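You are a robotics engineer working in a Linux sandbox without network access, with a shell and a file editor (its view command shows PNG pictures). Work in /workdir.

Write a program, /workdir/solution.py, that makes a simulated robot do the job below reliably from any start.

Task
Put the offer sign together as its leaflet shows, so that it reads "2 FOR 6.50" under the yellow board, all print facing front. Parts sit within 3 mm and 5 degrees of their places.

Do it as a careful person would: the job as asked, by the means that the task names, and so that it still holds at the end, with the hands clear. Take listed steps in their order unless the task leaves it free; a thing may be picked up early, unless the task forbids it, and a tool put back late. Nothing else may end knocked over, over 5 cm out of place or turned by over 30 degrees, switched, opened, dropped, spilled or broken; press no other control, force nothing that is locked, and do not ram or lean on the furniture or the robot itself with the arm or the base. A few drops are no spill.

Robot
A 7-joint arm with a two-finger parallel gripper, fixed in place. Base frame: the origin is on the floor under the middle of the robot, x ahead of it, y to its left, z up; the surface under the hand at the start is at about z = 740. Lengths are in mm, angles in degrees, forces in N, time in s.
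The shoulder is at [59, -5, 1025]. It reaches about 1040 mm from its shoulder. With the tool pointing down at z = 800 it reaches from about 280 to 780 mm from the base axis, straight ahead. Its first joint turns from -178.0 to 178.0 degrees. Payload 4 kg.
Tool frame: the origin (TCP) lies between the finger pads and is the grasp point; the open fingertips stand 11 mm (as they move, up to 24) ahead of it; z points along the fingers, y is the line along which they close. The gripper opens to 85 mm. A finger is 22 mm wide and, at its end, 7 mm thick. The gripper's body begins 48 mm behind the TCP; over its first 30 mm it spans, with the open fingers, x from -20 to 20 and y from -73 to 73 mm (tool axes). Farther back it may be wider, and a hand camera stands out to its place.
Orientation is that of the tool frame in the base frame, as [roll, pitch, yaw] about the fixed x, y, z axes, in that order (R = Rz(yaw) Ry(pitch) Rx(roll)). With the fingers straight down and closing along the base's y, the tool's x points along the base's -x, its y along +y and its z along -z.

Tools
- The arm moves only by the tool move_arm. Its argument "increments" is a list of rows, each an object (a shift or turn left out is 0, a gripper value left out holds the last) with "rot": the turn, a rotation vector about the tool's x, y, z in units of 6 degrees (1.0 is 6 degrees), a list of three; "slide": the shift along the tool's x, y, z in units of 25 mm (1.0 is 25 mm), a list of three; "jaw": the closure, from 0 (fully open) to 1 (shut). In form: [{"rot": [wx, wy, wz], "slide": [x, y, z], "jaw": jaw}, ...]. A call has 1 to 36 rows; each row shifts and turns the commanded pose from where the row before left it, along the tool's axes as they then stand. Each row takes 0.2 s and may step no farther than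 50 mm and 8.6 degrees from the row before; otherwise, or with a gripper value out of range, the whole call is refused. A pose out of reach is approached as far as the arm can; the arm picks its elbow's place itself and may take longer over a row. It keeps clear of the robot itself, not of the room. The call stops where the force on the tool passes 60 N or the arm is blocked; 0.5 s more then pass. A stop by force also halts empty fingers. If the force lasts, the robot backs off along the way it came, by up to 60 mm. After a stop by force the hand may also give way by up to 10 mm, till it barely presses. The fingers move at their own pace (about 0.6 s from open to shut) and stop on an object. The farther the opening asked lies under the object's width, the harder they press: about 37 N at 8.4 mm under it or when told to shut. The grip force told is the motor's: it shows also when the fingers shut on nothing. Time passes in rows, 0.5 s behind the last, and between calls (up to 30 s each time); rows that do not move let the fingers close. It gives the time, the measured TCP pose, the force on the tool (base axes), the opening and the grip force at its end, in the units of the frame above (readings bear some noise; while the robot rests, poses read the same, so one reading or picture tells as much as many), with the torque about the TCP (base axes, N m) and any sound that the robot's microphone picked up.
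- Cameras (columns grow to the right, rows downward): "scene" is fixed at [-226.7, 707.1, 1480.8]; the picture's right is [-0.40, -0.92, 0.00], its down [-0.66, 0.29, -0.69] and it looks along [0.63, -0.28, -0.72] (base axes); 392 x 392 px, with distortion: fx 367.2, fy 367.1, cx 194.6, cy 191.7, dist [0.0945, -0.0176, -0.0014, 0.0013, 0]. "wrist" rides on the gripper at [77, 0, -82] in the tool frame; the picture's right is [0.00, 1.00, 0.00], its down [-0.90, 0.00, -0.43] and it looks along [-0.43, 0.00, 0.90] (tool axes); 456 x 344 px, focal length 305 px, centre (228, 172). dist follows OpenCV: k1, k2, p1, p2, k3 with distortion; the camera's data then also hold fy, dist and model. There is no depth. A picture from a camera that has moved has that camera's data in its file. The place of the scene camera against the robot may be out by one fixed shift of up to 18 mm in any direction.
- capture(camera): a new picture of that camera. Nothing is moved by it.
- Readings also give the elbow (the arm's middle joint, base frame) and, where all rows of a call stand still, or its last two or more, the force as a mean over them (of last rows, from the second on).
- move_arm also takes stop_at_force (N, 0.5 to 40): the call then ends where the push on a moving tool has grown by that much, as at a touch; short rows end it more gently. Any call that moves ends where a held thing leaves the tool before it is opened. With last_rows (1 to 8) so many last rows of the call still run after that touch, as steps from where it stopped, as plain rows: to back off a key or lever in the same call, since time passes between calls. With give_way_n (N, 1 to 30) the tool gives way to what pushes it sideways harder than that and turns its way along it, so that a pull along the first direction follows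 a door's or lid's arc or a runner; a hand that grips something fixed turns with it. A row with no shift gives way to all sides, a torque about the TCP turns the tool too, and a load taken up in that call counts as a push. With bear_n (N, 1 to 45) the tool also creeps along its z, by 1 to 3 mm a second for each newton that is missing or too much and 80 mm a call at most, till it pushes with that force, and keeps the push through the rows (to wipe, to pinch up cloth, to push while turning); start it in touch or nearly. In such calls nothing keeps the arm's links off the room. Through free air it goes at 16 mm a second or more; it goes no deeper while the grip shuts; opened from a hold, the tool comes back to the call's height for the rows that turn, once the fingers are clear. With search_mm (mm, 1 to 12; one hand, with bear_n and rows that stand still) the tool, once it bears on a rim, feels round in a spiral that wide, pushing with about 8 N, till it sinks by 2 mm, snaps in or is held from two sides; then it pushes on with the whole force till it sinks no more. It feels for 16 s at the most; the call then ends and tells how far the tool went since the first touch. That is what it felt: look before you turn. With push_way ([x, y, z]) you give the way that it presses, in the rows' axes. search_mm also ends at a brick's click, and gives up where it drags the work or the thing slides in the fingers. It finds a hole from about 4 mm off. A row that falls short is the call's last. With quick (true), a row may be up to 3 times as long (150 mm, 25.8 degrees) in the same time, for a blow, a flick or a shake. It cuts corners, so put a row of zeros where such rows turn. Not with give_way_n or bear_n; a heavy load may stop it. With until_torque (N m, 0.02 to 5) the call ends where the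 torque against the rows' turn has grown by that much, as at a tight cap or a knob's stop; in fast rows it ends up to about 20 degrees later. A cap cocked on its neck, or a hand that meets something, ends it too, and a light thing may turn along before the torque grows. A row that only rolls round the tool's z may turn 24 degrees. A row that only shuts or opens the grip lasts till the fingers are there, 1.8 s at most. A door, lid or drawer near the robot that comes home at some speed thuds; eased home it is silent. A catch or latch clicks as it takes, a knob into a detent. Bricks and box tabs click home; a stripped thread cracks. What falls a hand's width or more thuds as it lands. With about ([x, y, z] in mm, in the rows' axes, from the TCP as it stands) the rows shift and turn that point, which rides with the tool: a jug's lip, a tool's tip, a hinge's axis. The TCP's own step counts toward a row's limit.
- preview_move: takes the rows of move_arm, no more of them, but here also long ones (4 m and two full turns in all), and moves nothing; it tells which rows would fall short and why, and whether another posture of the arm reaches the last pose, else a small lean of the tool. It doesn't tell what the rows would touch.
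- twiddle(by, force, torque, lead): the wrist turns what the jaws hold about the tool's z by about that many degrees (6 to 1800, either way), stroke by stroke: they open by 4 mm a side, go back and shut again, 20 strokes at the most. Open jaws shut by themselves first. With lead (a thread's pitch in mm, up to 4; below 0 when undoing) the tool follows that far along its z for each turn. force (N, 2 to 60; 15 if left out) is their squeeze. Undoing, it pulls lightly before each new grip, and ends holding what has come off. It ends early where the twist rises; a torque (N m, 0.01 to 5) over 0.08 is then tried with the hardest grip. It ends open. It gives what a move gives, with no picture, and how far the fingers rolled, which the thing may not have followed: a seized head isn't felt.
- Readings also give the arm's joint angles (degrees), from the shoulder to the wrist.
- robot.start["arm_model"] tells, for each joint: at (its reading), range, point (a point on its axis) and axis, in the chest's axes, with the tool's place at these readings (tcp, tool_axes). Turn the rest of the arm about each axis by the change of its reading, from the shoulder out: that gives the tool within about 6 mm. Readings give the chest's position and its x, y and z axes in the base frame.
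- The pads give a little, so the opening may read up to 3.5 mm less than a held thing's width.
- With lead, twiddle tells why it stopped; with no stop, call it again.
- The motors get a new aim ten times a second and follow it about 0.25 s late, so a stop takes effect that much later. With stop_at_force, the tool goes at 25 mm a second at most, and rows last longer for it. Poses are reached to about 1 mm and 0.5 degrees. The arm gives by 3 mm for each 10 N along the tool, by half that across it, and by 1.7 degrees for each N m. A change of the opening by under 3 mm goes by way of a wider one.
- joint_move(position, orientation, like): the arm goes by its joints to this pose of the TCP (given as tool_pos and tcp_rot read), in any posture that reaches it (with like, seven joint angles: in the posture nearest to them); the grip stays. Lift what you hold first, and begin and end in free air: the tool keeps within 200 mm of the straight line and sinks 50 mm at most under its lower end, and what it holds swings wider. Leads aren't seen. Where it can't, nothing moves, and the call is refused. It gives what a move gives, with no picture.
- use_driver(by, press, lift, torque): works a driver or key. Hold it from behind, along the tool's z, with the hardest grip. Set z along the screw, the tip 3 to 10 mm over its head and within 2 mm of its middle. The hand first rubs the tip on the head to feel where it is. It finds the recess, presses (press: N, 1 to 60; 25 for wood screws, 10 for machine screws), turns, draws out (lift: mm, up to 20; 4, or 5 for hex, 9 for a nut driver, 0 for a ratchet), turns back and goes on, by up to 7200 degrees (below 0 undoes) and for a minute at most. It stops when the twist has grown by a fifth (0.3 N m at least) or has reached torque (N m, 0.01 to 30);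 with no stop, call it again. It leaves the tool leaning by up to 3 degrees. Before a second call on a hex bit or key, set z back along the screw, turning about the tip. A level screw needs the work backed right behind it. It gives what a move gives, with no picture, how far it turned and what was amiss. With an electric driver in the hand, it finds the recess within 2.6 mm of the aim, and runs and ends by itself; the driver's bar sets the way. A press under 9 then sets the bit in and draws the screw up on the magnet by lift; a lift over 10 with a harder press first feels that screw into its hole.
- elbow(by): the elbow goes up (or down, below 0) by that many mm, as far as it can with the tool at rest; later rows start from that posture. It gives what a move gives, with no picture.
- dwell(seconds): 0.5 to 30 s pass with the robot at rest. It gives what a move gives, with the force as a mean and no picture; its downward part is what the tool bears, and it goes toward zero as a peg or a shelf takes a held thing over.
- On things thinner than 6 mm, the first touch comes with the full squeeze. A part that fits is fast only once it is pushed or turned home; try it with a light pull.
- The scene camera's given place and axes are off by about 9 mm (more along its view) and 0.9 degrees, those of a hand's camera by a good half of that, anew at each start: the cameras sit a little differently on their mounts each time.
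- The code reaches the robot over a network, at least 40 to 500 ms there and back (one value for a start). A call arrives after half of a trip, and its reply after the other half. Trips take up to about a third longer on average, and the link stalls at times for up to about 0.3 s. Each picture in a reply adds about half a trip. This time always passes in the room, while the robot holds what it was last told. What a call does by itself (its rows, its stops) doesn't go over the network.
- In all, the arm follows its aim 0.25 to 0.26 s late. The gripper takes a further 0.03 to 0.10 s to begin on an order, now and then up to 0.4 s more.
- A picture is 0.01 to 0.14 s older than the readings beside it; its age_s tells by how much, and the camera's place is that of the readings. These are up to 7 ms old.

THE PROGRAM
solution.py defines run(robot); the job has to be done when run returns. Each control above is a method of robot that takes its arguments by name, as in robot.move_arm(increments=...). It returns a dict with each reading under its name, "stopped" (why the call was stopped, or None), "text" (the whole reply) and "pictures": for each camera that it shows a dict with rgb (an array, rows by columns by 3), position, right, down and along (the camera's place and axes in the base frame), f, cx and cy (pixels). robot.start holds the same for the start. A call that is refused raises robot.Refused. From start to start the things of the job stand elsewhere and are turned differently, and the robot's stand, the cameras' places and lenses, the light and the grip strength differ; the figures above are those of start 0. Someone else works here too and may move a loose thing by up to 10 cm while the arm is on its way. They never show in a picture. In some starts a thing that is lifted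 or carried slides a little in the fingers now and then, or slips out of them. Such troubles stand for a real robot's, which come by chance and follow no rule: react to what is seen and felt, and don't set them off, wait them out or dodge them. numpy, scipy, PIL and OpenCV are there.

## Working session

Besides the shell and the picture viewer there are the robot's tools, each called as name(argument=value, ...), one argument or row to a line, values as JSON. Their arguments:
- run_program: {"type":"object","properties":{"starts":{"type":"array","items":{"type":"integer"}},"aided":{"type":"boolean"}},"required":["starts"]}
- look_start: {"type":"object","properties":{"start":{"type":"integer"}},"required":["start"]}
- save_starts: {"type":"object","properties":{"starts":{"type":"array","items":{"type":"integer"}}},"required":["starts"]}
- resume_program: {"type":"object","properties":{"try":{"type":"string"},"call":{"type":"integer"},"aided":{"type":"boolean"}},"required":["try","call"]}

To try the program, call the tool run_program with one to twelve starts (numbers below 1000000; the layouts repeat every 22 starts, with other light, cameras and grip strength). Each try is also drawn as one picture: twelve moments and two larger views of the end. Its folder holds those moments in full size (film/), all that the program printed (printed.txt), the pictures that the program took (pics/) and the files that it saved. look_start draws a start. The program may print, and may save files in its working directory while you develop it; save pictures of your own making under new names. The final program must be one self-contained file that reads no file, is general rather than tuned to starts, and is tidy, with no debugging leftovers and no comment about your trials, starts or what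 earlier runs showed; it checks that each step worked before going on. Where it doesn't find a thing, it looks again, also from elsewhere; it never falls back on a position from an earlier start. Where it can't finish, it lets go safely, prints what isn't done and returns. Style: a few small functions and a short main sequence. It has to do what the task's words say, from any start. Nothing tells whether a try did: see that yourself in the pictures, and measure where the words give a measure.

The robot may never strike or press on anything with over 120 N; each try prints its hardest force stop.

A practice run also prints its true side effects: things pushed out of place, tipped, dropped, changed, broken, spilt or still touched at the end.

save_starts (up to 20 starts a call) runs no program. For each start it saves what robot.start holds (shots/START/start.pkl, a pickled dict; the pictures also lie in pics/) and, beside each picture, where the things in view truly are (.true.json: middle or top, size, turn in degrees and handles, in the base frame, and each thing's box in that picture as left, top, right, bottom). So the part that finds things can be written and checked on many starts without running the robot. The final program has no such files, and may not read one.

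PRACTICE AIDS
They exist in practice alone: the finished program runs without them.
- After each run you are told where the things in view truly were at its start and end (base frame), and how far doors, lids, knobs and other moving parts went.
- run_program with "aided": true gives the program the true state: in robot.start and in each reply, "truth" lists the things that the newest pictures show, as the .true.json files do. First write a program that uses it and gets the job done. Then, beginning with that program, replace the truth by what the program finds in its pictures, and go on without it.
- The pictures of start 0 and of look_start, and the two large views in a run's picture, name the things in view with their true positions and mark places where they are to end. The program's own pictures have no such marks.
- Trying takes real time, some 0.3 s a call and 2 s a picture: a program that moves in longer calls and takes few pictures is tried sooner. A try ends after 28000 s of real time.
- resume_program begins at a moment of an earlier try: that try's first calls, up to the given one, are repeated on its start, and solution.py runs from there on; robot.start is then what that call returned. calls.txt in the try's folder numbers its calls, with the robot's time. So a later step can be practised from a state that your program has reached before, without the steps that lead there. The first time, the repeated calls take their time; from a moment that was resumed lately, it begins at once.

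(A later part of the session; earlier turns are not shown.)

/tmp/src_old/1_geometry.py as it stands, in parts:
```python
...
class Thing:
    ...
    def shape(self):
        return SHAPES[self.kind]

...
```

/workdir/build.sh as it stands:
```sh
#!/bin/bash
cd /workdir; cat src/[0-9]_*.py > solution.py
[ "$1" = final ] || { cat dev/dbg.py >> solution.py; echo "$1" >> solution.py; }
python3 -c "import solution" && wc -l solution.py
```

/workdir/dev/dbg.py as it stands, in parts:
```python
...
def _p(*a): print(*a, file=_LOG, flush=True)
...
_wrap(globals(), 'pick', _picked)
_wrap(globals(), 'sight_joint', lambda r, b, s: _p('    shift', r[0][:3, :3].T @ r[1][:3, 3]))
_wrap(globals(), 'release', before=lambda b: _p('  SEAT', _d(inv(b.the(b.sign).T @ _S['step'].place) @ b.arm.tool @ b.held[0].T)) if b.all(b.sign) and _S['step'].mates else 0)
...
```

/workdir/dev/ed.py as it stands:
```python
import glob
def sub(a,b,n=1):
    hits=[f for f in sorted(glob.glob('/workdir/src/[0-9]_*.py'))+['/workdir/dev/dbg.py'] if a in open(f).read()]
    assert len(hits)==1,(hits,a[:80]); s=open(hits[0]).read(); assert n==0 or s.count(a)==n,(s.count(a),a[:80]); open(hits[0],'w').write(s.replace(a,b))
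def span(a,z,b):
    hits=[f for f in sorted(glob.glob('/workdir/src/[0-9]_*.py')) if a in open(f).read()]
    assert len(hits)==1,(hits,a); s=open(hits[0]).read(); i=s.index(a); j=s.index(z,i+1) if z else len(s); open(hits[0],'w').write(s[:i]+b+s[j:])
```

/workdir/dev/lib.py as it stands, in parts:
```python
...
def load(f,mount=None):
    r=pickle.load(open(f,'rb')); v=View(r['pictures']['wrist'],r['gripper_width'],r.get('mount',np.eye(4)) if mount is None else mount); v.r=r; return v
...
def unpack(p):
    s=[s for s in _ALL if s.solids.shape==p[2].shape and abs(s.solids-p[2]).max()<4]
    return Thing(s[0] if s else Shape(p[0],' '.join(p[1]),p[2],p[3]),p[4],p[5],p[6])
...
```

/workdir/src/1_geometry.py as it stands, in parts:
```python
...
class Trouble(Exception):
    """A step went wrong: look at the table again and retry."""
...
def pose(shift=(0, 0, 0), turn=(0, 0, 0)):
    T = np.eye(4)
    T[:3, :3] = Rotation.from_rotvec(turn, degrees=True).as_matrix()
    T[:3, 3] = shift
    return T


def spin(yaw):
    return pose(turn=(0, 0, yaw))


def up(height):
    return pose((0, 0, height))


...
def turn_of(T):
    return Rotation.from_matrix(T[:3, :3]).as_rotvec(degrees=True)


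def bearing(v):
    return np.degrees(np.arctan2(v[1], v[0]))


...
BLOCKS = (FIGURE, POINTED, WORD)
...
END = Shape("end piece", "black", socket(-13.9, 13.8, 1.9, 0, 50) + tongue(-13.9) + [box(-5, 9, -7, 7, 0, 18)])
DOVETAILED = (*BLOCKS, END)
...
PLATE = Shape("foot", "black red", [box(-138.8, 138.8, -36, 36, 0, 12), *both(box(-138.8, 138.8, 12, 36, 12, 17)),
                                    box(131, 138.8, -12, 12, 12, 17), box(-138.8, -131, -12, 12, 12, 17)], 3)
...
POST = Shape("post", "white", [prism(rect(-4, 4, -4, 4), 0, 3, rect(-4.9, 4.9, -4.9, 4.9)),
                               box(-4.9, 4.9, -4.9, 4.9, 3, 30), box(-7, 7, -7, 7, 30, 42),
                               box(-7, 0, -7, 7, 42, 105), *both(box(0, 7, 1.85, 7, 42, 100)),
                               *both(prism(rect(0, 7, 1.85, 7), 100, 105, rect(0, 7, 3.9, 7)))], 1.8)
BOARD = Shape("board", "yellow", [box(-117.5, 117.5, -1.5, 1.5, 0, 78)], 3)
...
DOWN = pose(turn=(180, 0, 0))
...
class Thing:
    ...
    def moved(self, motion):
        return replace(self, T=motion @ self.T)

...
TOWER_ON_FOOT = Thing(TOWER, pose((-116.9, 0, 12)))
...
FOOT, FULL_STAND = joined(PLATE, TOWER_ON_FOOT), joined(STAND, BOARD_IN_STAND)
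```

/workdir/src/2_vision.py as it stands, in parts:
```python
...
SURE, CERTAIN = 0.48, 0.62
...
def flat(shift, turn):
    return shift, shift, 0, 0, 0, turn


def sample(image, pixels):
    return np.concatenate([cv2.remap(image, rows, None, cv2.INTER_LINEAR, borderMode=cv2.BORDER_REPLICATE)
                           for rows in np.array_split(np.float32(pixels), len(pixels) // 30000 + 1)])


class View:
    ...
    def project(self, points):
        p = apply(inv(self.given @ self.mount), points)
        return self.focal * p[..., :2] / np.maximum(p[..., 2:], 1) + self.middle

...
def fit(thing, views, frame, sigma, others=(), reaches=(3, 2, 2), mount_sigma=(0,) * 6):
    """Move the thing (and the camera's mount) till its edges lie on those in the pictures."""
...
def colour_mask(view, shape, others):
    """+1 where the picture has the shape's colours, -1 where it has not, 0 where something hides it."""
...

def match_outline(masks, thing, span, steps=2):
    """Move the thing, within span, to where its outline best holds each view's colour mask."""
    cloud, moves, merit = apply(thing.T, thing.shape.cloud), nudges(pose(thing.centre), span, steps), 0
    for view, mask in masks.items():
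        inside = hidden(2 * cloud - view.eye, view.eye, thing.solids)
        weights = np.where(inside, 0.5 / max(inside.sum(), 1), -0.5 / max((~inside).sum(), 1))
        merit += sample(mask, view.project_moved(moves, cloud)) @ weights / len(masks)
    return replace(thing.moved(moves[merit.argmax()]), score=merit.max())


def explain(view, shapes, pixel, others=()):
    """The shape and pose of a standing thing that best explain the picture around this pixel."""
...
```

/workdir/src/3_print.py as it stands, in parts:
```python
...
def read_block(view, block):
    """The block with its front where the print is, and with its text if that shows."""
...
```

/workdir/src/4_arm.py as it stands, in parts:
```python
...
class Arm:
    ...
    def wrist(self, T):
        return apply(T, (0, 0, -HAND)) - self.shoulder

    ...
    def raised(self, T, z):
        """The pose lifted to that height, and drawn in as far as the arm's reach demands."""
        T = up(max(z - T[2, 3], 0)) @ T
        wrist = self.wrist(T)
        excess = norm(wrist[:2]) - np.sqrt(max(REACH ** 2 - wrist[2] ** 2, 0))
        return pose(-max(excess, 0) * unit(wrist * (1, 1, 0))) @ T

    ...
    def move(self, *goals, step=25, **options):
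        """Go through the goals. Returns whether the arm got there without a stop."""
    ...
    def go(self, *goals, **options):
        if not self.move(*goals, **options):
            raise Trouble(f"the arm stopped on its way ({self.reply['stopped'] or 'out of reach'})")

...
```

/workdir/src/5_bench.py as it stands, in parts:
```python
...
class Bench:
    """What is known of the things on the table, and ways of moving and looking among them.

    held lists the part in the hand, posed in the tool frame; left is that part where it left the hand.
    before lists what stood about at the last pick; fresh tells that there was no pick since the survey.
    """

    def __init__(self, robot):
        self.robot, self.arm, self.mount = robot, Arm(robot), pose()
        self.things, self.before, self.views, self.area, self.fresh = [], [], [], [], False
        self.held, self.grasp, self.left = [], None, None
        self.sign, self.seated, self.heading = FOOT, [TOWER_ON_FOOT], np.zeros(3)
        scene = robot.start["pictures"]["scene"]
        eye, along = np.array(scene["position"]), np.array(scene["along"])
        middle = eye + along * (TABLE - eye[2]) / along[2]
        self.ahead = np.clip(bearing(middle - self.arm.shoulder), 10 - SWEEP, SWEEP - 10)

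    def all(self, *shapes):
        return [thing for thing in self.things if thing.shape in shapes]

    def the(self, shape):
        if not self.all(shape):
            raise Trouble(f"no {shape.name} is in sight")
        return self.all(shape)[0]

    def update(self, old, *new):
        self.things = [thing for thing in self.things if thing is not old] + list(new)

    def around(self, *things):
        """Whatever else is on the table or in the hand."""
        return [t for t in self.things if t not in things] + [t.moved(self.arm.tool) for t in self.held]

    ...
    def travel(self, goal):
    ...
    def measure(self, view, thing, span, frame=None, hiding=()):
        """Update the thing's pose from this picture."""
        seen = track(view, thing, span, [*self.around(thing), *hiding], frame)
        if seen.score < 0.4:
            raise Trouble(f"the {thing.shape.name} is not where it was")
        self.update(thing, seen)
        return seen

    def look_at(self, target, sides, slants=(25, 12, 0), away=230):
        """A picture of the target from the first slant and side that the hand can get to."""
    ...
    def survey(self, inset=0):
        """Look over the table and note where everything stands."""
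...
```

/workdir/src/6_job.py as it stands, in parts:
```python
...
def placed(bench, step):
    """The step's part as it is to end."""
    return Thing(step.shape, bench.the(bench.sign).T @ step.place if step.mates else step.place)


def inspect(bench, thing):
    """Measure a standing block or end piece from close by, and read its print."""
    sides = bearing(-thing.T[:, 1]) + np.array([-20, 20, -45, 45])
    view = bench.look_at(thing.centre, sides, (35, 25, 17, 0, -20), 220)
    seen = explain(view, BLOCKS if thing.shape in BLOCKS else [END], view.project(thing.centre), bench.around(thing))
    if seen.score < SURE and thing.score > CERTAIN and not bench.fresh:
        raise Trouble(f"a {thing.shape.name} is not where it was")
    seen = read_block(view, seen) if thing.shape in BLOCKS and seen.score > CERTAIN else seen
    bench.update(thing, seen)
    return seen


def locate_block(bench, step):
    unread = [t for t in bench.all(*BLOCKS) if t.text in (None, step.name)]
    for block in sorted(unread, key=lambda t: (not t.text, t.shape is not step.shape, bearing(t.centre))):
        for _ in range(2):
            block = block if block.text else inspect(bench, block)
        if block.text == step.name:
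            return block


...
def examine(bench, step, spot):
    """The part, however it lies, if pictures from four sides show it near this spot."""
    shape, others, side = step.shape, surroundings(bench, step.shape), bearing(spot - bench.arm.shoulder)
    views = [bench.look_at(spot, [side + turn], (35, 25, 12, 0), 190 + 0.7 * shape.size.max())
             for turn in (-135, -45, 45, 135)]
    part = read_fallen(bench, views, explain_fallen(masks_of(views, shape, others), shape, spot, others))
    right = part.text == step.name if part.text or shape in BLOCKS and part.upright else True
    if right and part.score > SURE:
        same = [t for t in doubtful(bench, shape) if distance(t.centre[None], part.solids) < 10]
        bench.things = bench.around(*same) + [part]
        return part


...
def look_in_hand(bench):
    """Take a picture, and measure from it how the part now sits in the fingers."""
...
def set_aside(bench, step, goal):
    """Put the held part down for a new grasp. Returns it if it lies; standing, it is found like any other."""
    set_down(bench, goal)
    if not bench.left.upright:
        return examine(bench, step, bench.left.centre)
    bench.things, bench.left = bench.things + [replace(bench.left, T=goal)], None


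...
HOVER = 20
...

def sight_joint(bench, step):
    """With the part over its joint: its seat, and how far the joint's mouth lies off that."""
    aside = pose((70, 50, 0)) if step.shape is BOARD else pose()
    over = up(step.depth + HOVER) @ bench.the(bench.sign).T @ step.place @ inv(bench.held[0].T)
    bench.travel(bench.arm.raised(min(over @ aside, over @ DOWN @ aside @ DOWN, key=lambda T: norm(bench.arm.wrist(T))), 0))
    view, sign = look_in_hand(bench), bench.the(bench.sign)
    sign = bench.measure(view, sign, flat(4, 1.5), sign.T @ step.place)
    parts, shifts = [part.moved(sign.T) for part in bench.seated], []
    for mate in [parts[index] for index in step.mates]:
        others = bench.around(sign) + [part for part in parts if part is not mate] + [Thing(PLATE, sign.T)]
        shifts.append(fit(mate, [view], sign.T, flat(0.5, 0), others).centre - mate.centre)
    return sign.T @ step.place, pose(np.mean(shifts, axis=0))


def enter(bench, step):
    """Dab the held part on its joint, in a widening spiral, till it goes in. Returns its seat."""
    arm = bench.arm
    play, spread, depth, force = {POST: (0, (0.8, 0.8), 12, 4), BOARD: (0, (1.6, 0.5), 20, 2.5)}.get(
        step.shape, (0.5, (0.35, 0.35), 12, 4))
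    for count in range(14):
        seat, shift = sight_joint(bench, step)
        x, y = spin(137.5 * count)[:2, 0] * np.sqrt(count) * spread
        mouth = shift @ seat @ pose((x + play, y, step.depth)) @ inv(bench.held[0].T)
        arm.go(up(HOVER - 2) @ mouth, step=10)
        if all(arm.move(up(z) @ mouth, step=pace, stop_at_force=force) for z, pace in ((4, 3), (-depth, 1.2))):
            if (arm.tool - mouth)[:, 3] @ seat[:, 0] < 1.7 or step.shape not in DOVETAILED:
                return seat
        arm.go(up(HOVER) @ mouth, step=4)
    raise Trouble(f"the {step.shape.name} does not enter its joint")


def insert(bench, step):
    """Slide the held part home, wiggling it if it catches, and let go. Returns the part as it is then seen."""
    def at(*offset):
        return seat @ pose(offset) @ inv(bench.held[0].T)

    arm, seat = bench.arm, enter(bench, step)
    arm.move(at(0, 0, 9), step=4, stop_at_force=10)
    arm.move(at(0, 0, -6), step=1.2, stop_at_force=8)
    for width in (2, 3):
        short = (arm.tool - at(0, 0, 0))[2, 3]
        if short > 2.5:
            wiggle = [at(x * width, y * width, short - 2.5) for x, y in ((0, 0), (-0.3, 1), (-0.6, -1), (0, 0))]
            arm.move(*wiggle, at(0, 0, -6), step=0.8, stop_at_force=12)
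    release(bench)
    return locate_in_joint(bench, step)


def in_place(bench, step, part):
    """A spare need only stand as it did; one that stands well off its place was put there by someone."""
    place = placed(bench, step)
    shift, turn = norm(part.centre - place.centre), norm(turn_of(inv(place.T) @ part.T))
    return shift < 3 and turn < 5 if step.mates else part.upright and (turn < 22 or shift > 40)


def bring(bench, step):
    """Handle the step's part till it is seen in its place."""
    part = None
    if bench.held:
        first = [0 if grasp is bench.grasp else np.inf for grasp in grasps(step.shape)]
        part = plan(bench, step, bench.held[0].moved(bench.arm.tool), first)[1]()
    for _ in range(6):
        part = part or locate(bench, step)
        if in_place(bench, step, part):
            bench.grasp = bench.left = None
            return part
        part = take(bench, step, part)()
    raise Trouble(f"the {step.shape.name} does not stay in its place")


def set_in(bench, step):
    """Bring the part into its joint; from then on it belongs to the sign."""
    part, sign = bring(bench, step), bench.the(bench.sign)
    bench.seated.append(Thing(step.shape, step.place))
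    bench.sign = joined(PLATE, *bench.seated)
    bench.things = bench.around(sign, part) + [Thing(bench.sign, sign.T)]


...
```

View /workdir/pics/a.png

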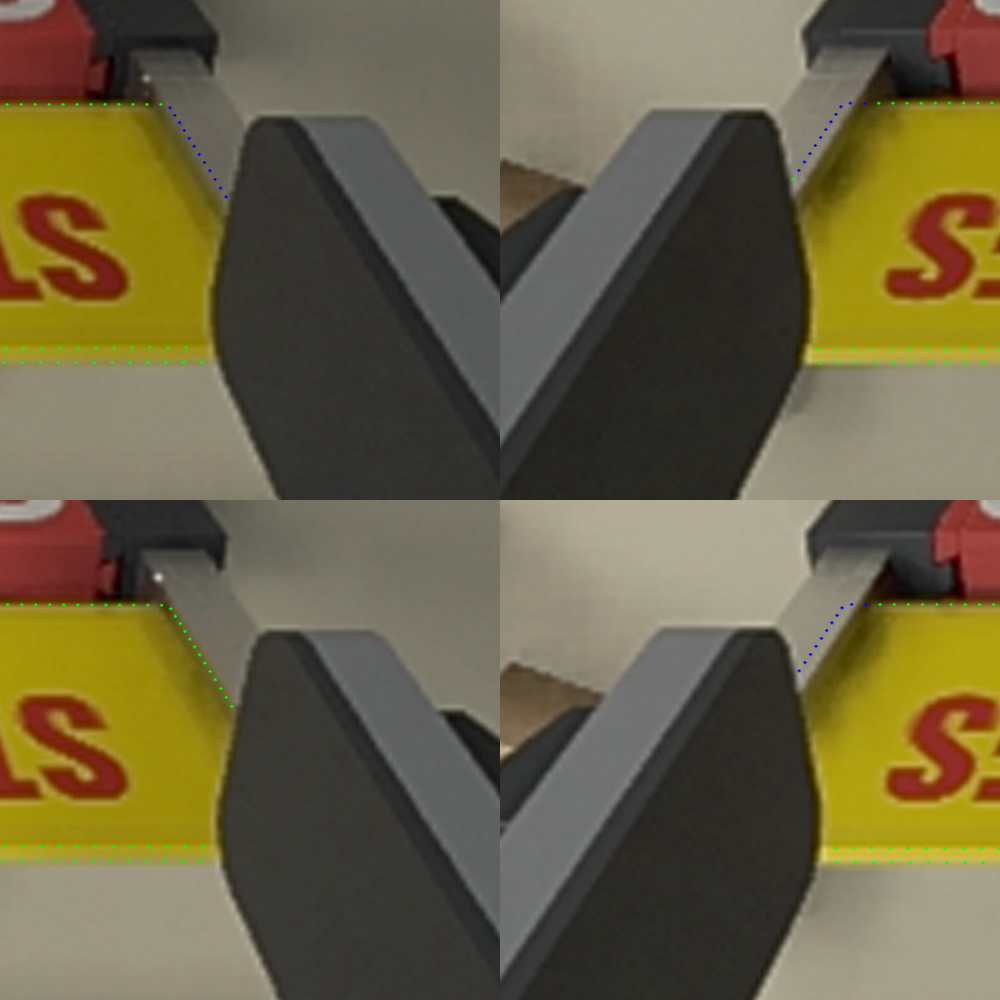

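```bash
cd /workdir && cat > /tmp/e.py <<'EOF'
exec(open('dev/ed.py').read())
span('def inspect(','def locate_block(','''def inspect(bench, thing):
    """Measure a standing block or end piece from close by, if need be from two sides, and read its print."""
    shapes = BLOCKS if thing.shape in BLOCKS else [END]
    for side in bearing(-thing.T[:, 1]) + np.array([0, 160]):
        view = bench.look_at(thing.centre, side + np.array([-20, 20, -45, 45]), (35, 25, 17, 0, -20), 220)
        seen = explain(view, shapes, view.project(thing.centre), bench.around(thing))
        if seen.score > CERTAIN:
            seen = seen if thing.shape is END else read_block(view, seen)
            break
    if seen.score < SURE and thing.score > CERTAIN and not bench.fresh:
        raise Trouble(f"the {thing.shape.name} is not where it was")
    bench.update(thing, seen)
    return seen


''')
sub('''def match_outline(''','''def coloured(views, thing):
    """Whether most of the thing shows its own colour."""
    inner = (thing.points + thing.centre) / 2
    return sum(sample(colour_mask(view, thing.shape, ()), view.project(inner)[None]).sum() for view in views) > 0


def match_outline(''')
sub('''    if right and part.score > SURE:
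''','''    if right and part.score > SURE and (shape is POST or coloured(views, part)):
''')
sub('''    bench.things, bench.left = bench.things + [replace(bench.left, T=goal)], None
''','''    bench.parked.append(replace(bench.left, T=goal))
    bench.things, bench.left = bench.things + bench.parked[-1:], None
''')
sub('''        self.held, self.grasp, self.left = [], None, None
        self.sign, self.seated, self.heading = FOOT, [TOWER_ON_FOOT], np.zeros(3)
''','''        self.held, self.grasp, self.left, self.parked = [], None, None, []
        self.sign, self.seated, self.heading, self.slack = FOOT, [TOWER_ON_FOOT], np.zeros(3), 0.0
''')
sub('''    before lists what stood about at the last pick; fresh tells that there was no pick since the survey.
''','''    before lists what stood about at the last pick; fresh tells that there was no pick since the survey.
    parked lists what the hand stood on the table; slack is how far the last block stands beyond its place.
''')
span('def in_place(','def bring(','''def in_place(bench, step, part):
    """A spare need only stand as it did, or where someone else has put it."""
    place = placed(bench, step)
    shift, turn = norm(part.centre - place.centre), norm(turn_of(inv(place.T) @ part.T))
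    if step.mates:
        return shift < 3 and turn < 5
    return part.upright and (turn < 22 if shift < 40 else all(norm(part.centre - t.centre) > 20 for t in bench.parked))


''')
sub('''    bench.seated.append(Thing(step.shape, step.place))
''','''    bench.slack = (part.centre - placed(bench, step).centre) @ sign.T[:3, 0] * (step.shape in BLOCKS)
    bench.seated.append(Thing(step.shape, step.place))
''')
span('def sight_joint(','def insert(','''def sight_joint(bench, step):
    """With the part over its joint: its seat on the foot, and its seat in its mates as they now stand."""
    aside = pose((70, 50, 0)) if step.shape is BOARD else pose()
    over = up(step.depth + HOVER) @ placed(bench, step).T @ inv(bench.held[0].T)
    over = min(over @ aside, over @ DOWN @ aside @ DOWN, key=lambda T: norm(bench.arm.wrist(T)))
    bench.travel(bench.arm.raised(over, 0))
    view = look_in_hand(bench)
    sign = bench.measure(view, bench.the(bench.sign), flat(4, 1.5), placed(bench, step).T)
    parts, shifts = [part.moved(sign.T) for part in bench.seated], []
    for mate in [parts[index] for index in step.mates]:
        others = bench.around(sign) + [part for part in parts if part is not mate] + [Thing(PLATE, sign.T)]
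        shifts.append(fit(mate, [view], sign.T, flat(0.5, 0), others).centre - mate.centre)
    place, shift, along = placed(bench, step).T, np.mean(shifts, axis=0), sign.T[:3, 0]
    return pose(along * (shift @ along - bench.slack)) @ place, pose(shift) @ place


def enter(bench, step):
    """Dab the held part on its joint, in a widening spiral, till it goes in. Returns its seat."""
    arm = bench.arm
    play, spread, depth, force = {POST: (0, (0.8, 0.8), 12, 4), BOARD: (0, (1.6, 0.5), 20, 2.5)}.get(
        step.shape, (0.5, (0.35, 0.35), 12, 4))
    for count in range(14):
        seat, joint = sight_joint(bench, step)
        x, y = spin(137.5 * count)[:2, 0] * np.sqrt(count) * spread
        mouth = joint @ pose((x + play, y, step.depth)) @ inv(bench.held[0].T)
        arm.go(up(HOVER - 2) @ mouth, step=10)
        if all(arm.move(up(z) @ mouth, step=pace, stop_at_force=force) for z, pace in ((4, 3), (-depth, 1.2))):
            if (arm.tool - mouth)[:, 3] @ seat[:, 0] < 1.7 or step.shape not in DOVETAILED:
                return seat
        arm.go(up(HOVER) @ mouth, step=4)
    raise Trouble(f"the {step.shape.name} does not enter its joint")


''')
sub("_p('    shift', r[0][:3, :3].T @ r[1][:3, 3])","_p('    shift', (inv(b.the(b.sign).T @ s.place) @ r[1])[:3, 3], 'slack %.1f' % b.slack)")
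EOF
python3 /tmp/e.py && ./build.sh && cat > dev/c4.py <<'EOF'
exec(open('/workdir/dev/lib.py').read())
for f in sorted(glob.glob('/workdir/runs/0[12]*/fallen*.pkl')):
    R=os.path.dirname(f)
    try: ns,p,spot,o=pickle.load(open(f,'rb'))
    except Exception as e: continue
    t=unpack(p)
    if t.score<.45 or t.shape is POST: continue
    views=[load(f'{R}/v{n:03d}.pkl') for n in ns]; inner=(t.points+t.centre)/2
    print(R[-12:],ns[-1],t.shape.name,'%.2f'%t.score,t.T[2,:3].round(1),np.array([sample(colour_mask(v,t.shape,()),v.project(inner)[None]).mean() for v in views]))
EOF
python3 dev/c4.py
```

```text
1481 solution.py
015_start182 40 block 0.66 [-1. -0.  0.] [1.   0.92 0.89 1.  ]
015_start182 107 block 0.71 [-0. -0.  1.] [1. 1. 1. 1.]
015_start182 152 end piece 0.73 [0. 0. 1.] [1. 1. 1. 1.]
018_start200 49 block 0.72 [-0. -1.  0.] [1.  1.  0.4 1. ]
018_start200 76 block 0.78 [0. 1. 0.] [1. 1. 1. 1.]
018_start200 112 block 0.73 [ 0. -1. -0.] [1. 1. 1. 1.]
018_start201 51 block 0.62 [ 0. -1.  0.] [1. 1. 1. 1.]
018_start201 72 block 0.62 [0. 1. 0.] [1. 1. 1. 1.]
018_start201 96 block 0.63 [0. 1. 0.] [1. 1. 1. 1.]
018_start203 115 end piece 0.69 [ 1. -0. -0.] [1.  1.  0.9 1. ]
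018_start205 50 block 0.68 [-0. -0.  1.] [1. 1. 1. 1.]
019_start207 73 end piece 0.62 [ 0. -1.  0.] [1. 1. 1. 1.]
019_start208 67 end piece 0.62 [ 0.  1. -0.] [1. 1. 1. 1.]
019_start208 73 end piece 0.60 [ 0.  1. -0.] [1. 1. 1. 1.]
019_start208 137 board 0.88 [ 0. -1.  0.] [1. 1. 1. 1.]
019_start208 143 board 0.82 [-0. -1. -0.] [1. 1. 1. 1.]
019_start208 149 board 0.84 [-0.  1. -0.] [1. 1. 1. 1.]
019_start209 36 block 0.67 [ 0.  0. -1.] [ 1.   -0.26  0.96  1.  ]
019_start210 59 block 0.71 [-0.  1.  0.] [1. 1. 1. 1.]
019_start210 65 block 0.74 [-0. -1. -0.] [1. 1. 1. 1.]
019_start210 142 board 0.88 [ 0. -1. -0.] [1.   1.   1.   0.69]
019_start210 158 board 0.85 [-0.  1. -0.] [1.   1.   1.   0.66]
019_start210 164 board 0.80 [-0.2  1.   0. ] [1. 1. 1. 1.]
021_start228 45 block 0.74 [ 0. -0.  1.] [1.   1.   0.87 0.77]
021_start228 61 block 0.69 [-0. -1. -0.] [1. 1. 1. 1.]
021_start228 67 block 0.74 [-0. -1. -0.] [1. 1. 1. 1.]
021_start228 83 block 0.72 [-0. -1. -0.] [1. 1. 1. 1.]
021_start228 131 end piece 0.72 [-0. -0.  1.] [1. 1. 1. 1.]
021_start228 147 end piece 0.72 [-0. -0.  1.] [1.   1.   0.93 1.  ]
021_start229 79 block 0.65 [0. 0. 1.] [0.54 1.   1.   0.77]
021_start231 36 block 0.75 [ 0. -0.  1.] [ 1.   -0.05  1.    1.  ]
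024_start234 73 block 0.74 [-0. -0.  1.] [1.   0.51 1.   1.  ]
024_start237 75 end piece 0.62 [-0. -0. -1.] [-0.59 -1.   -1.   -0.98]
024_start237 156 block 0.62 [-1. -0.  0.] [1.   0.93 0.87 1.  ]
```

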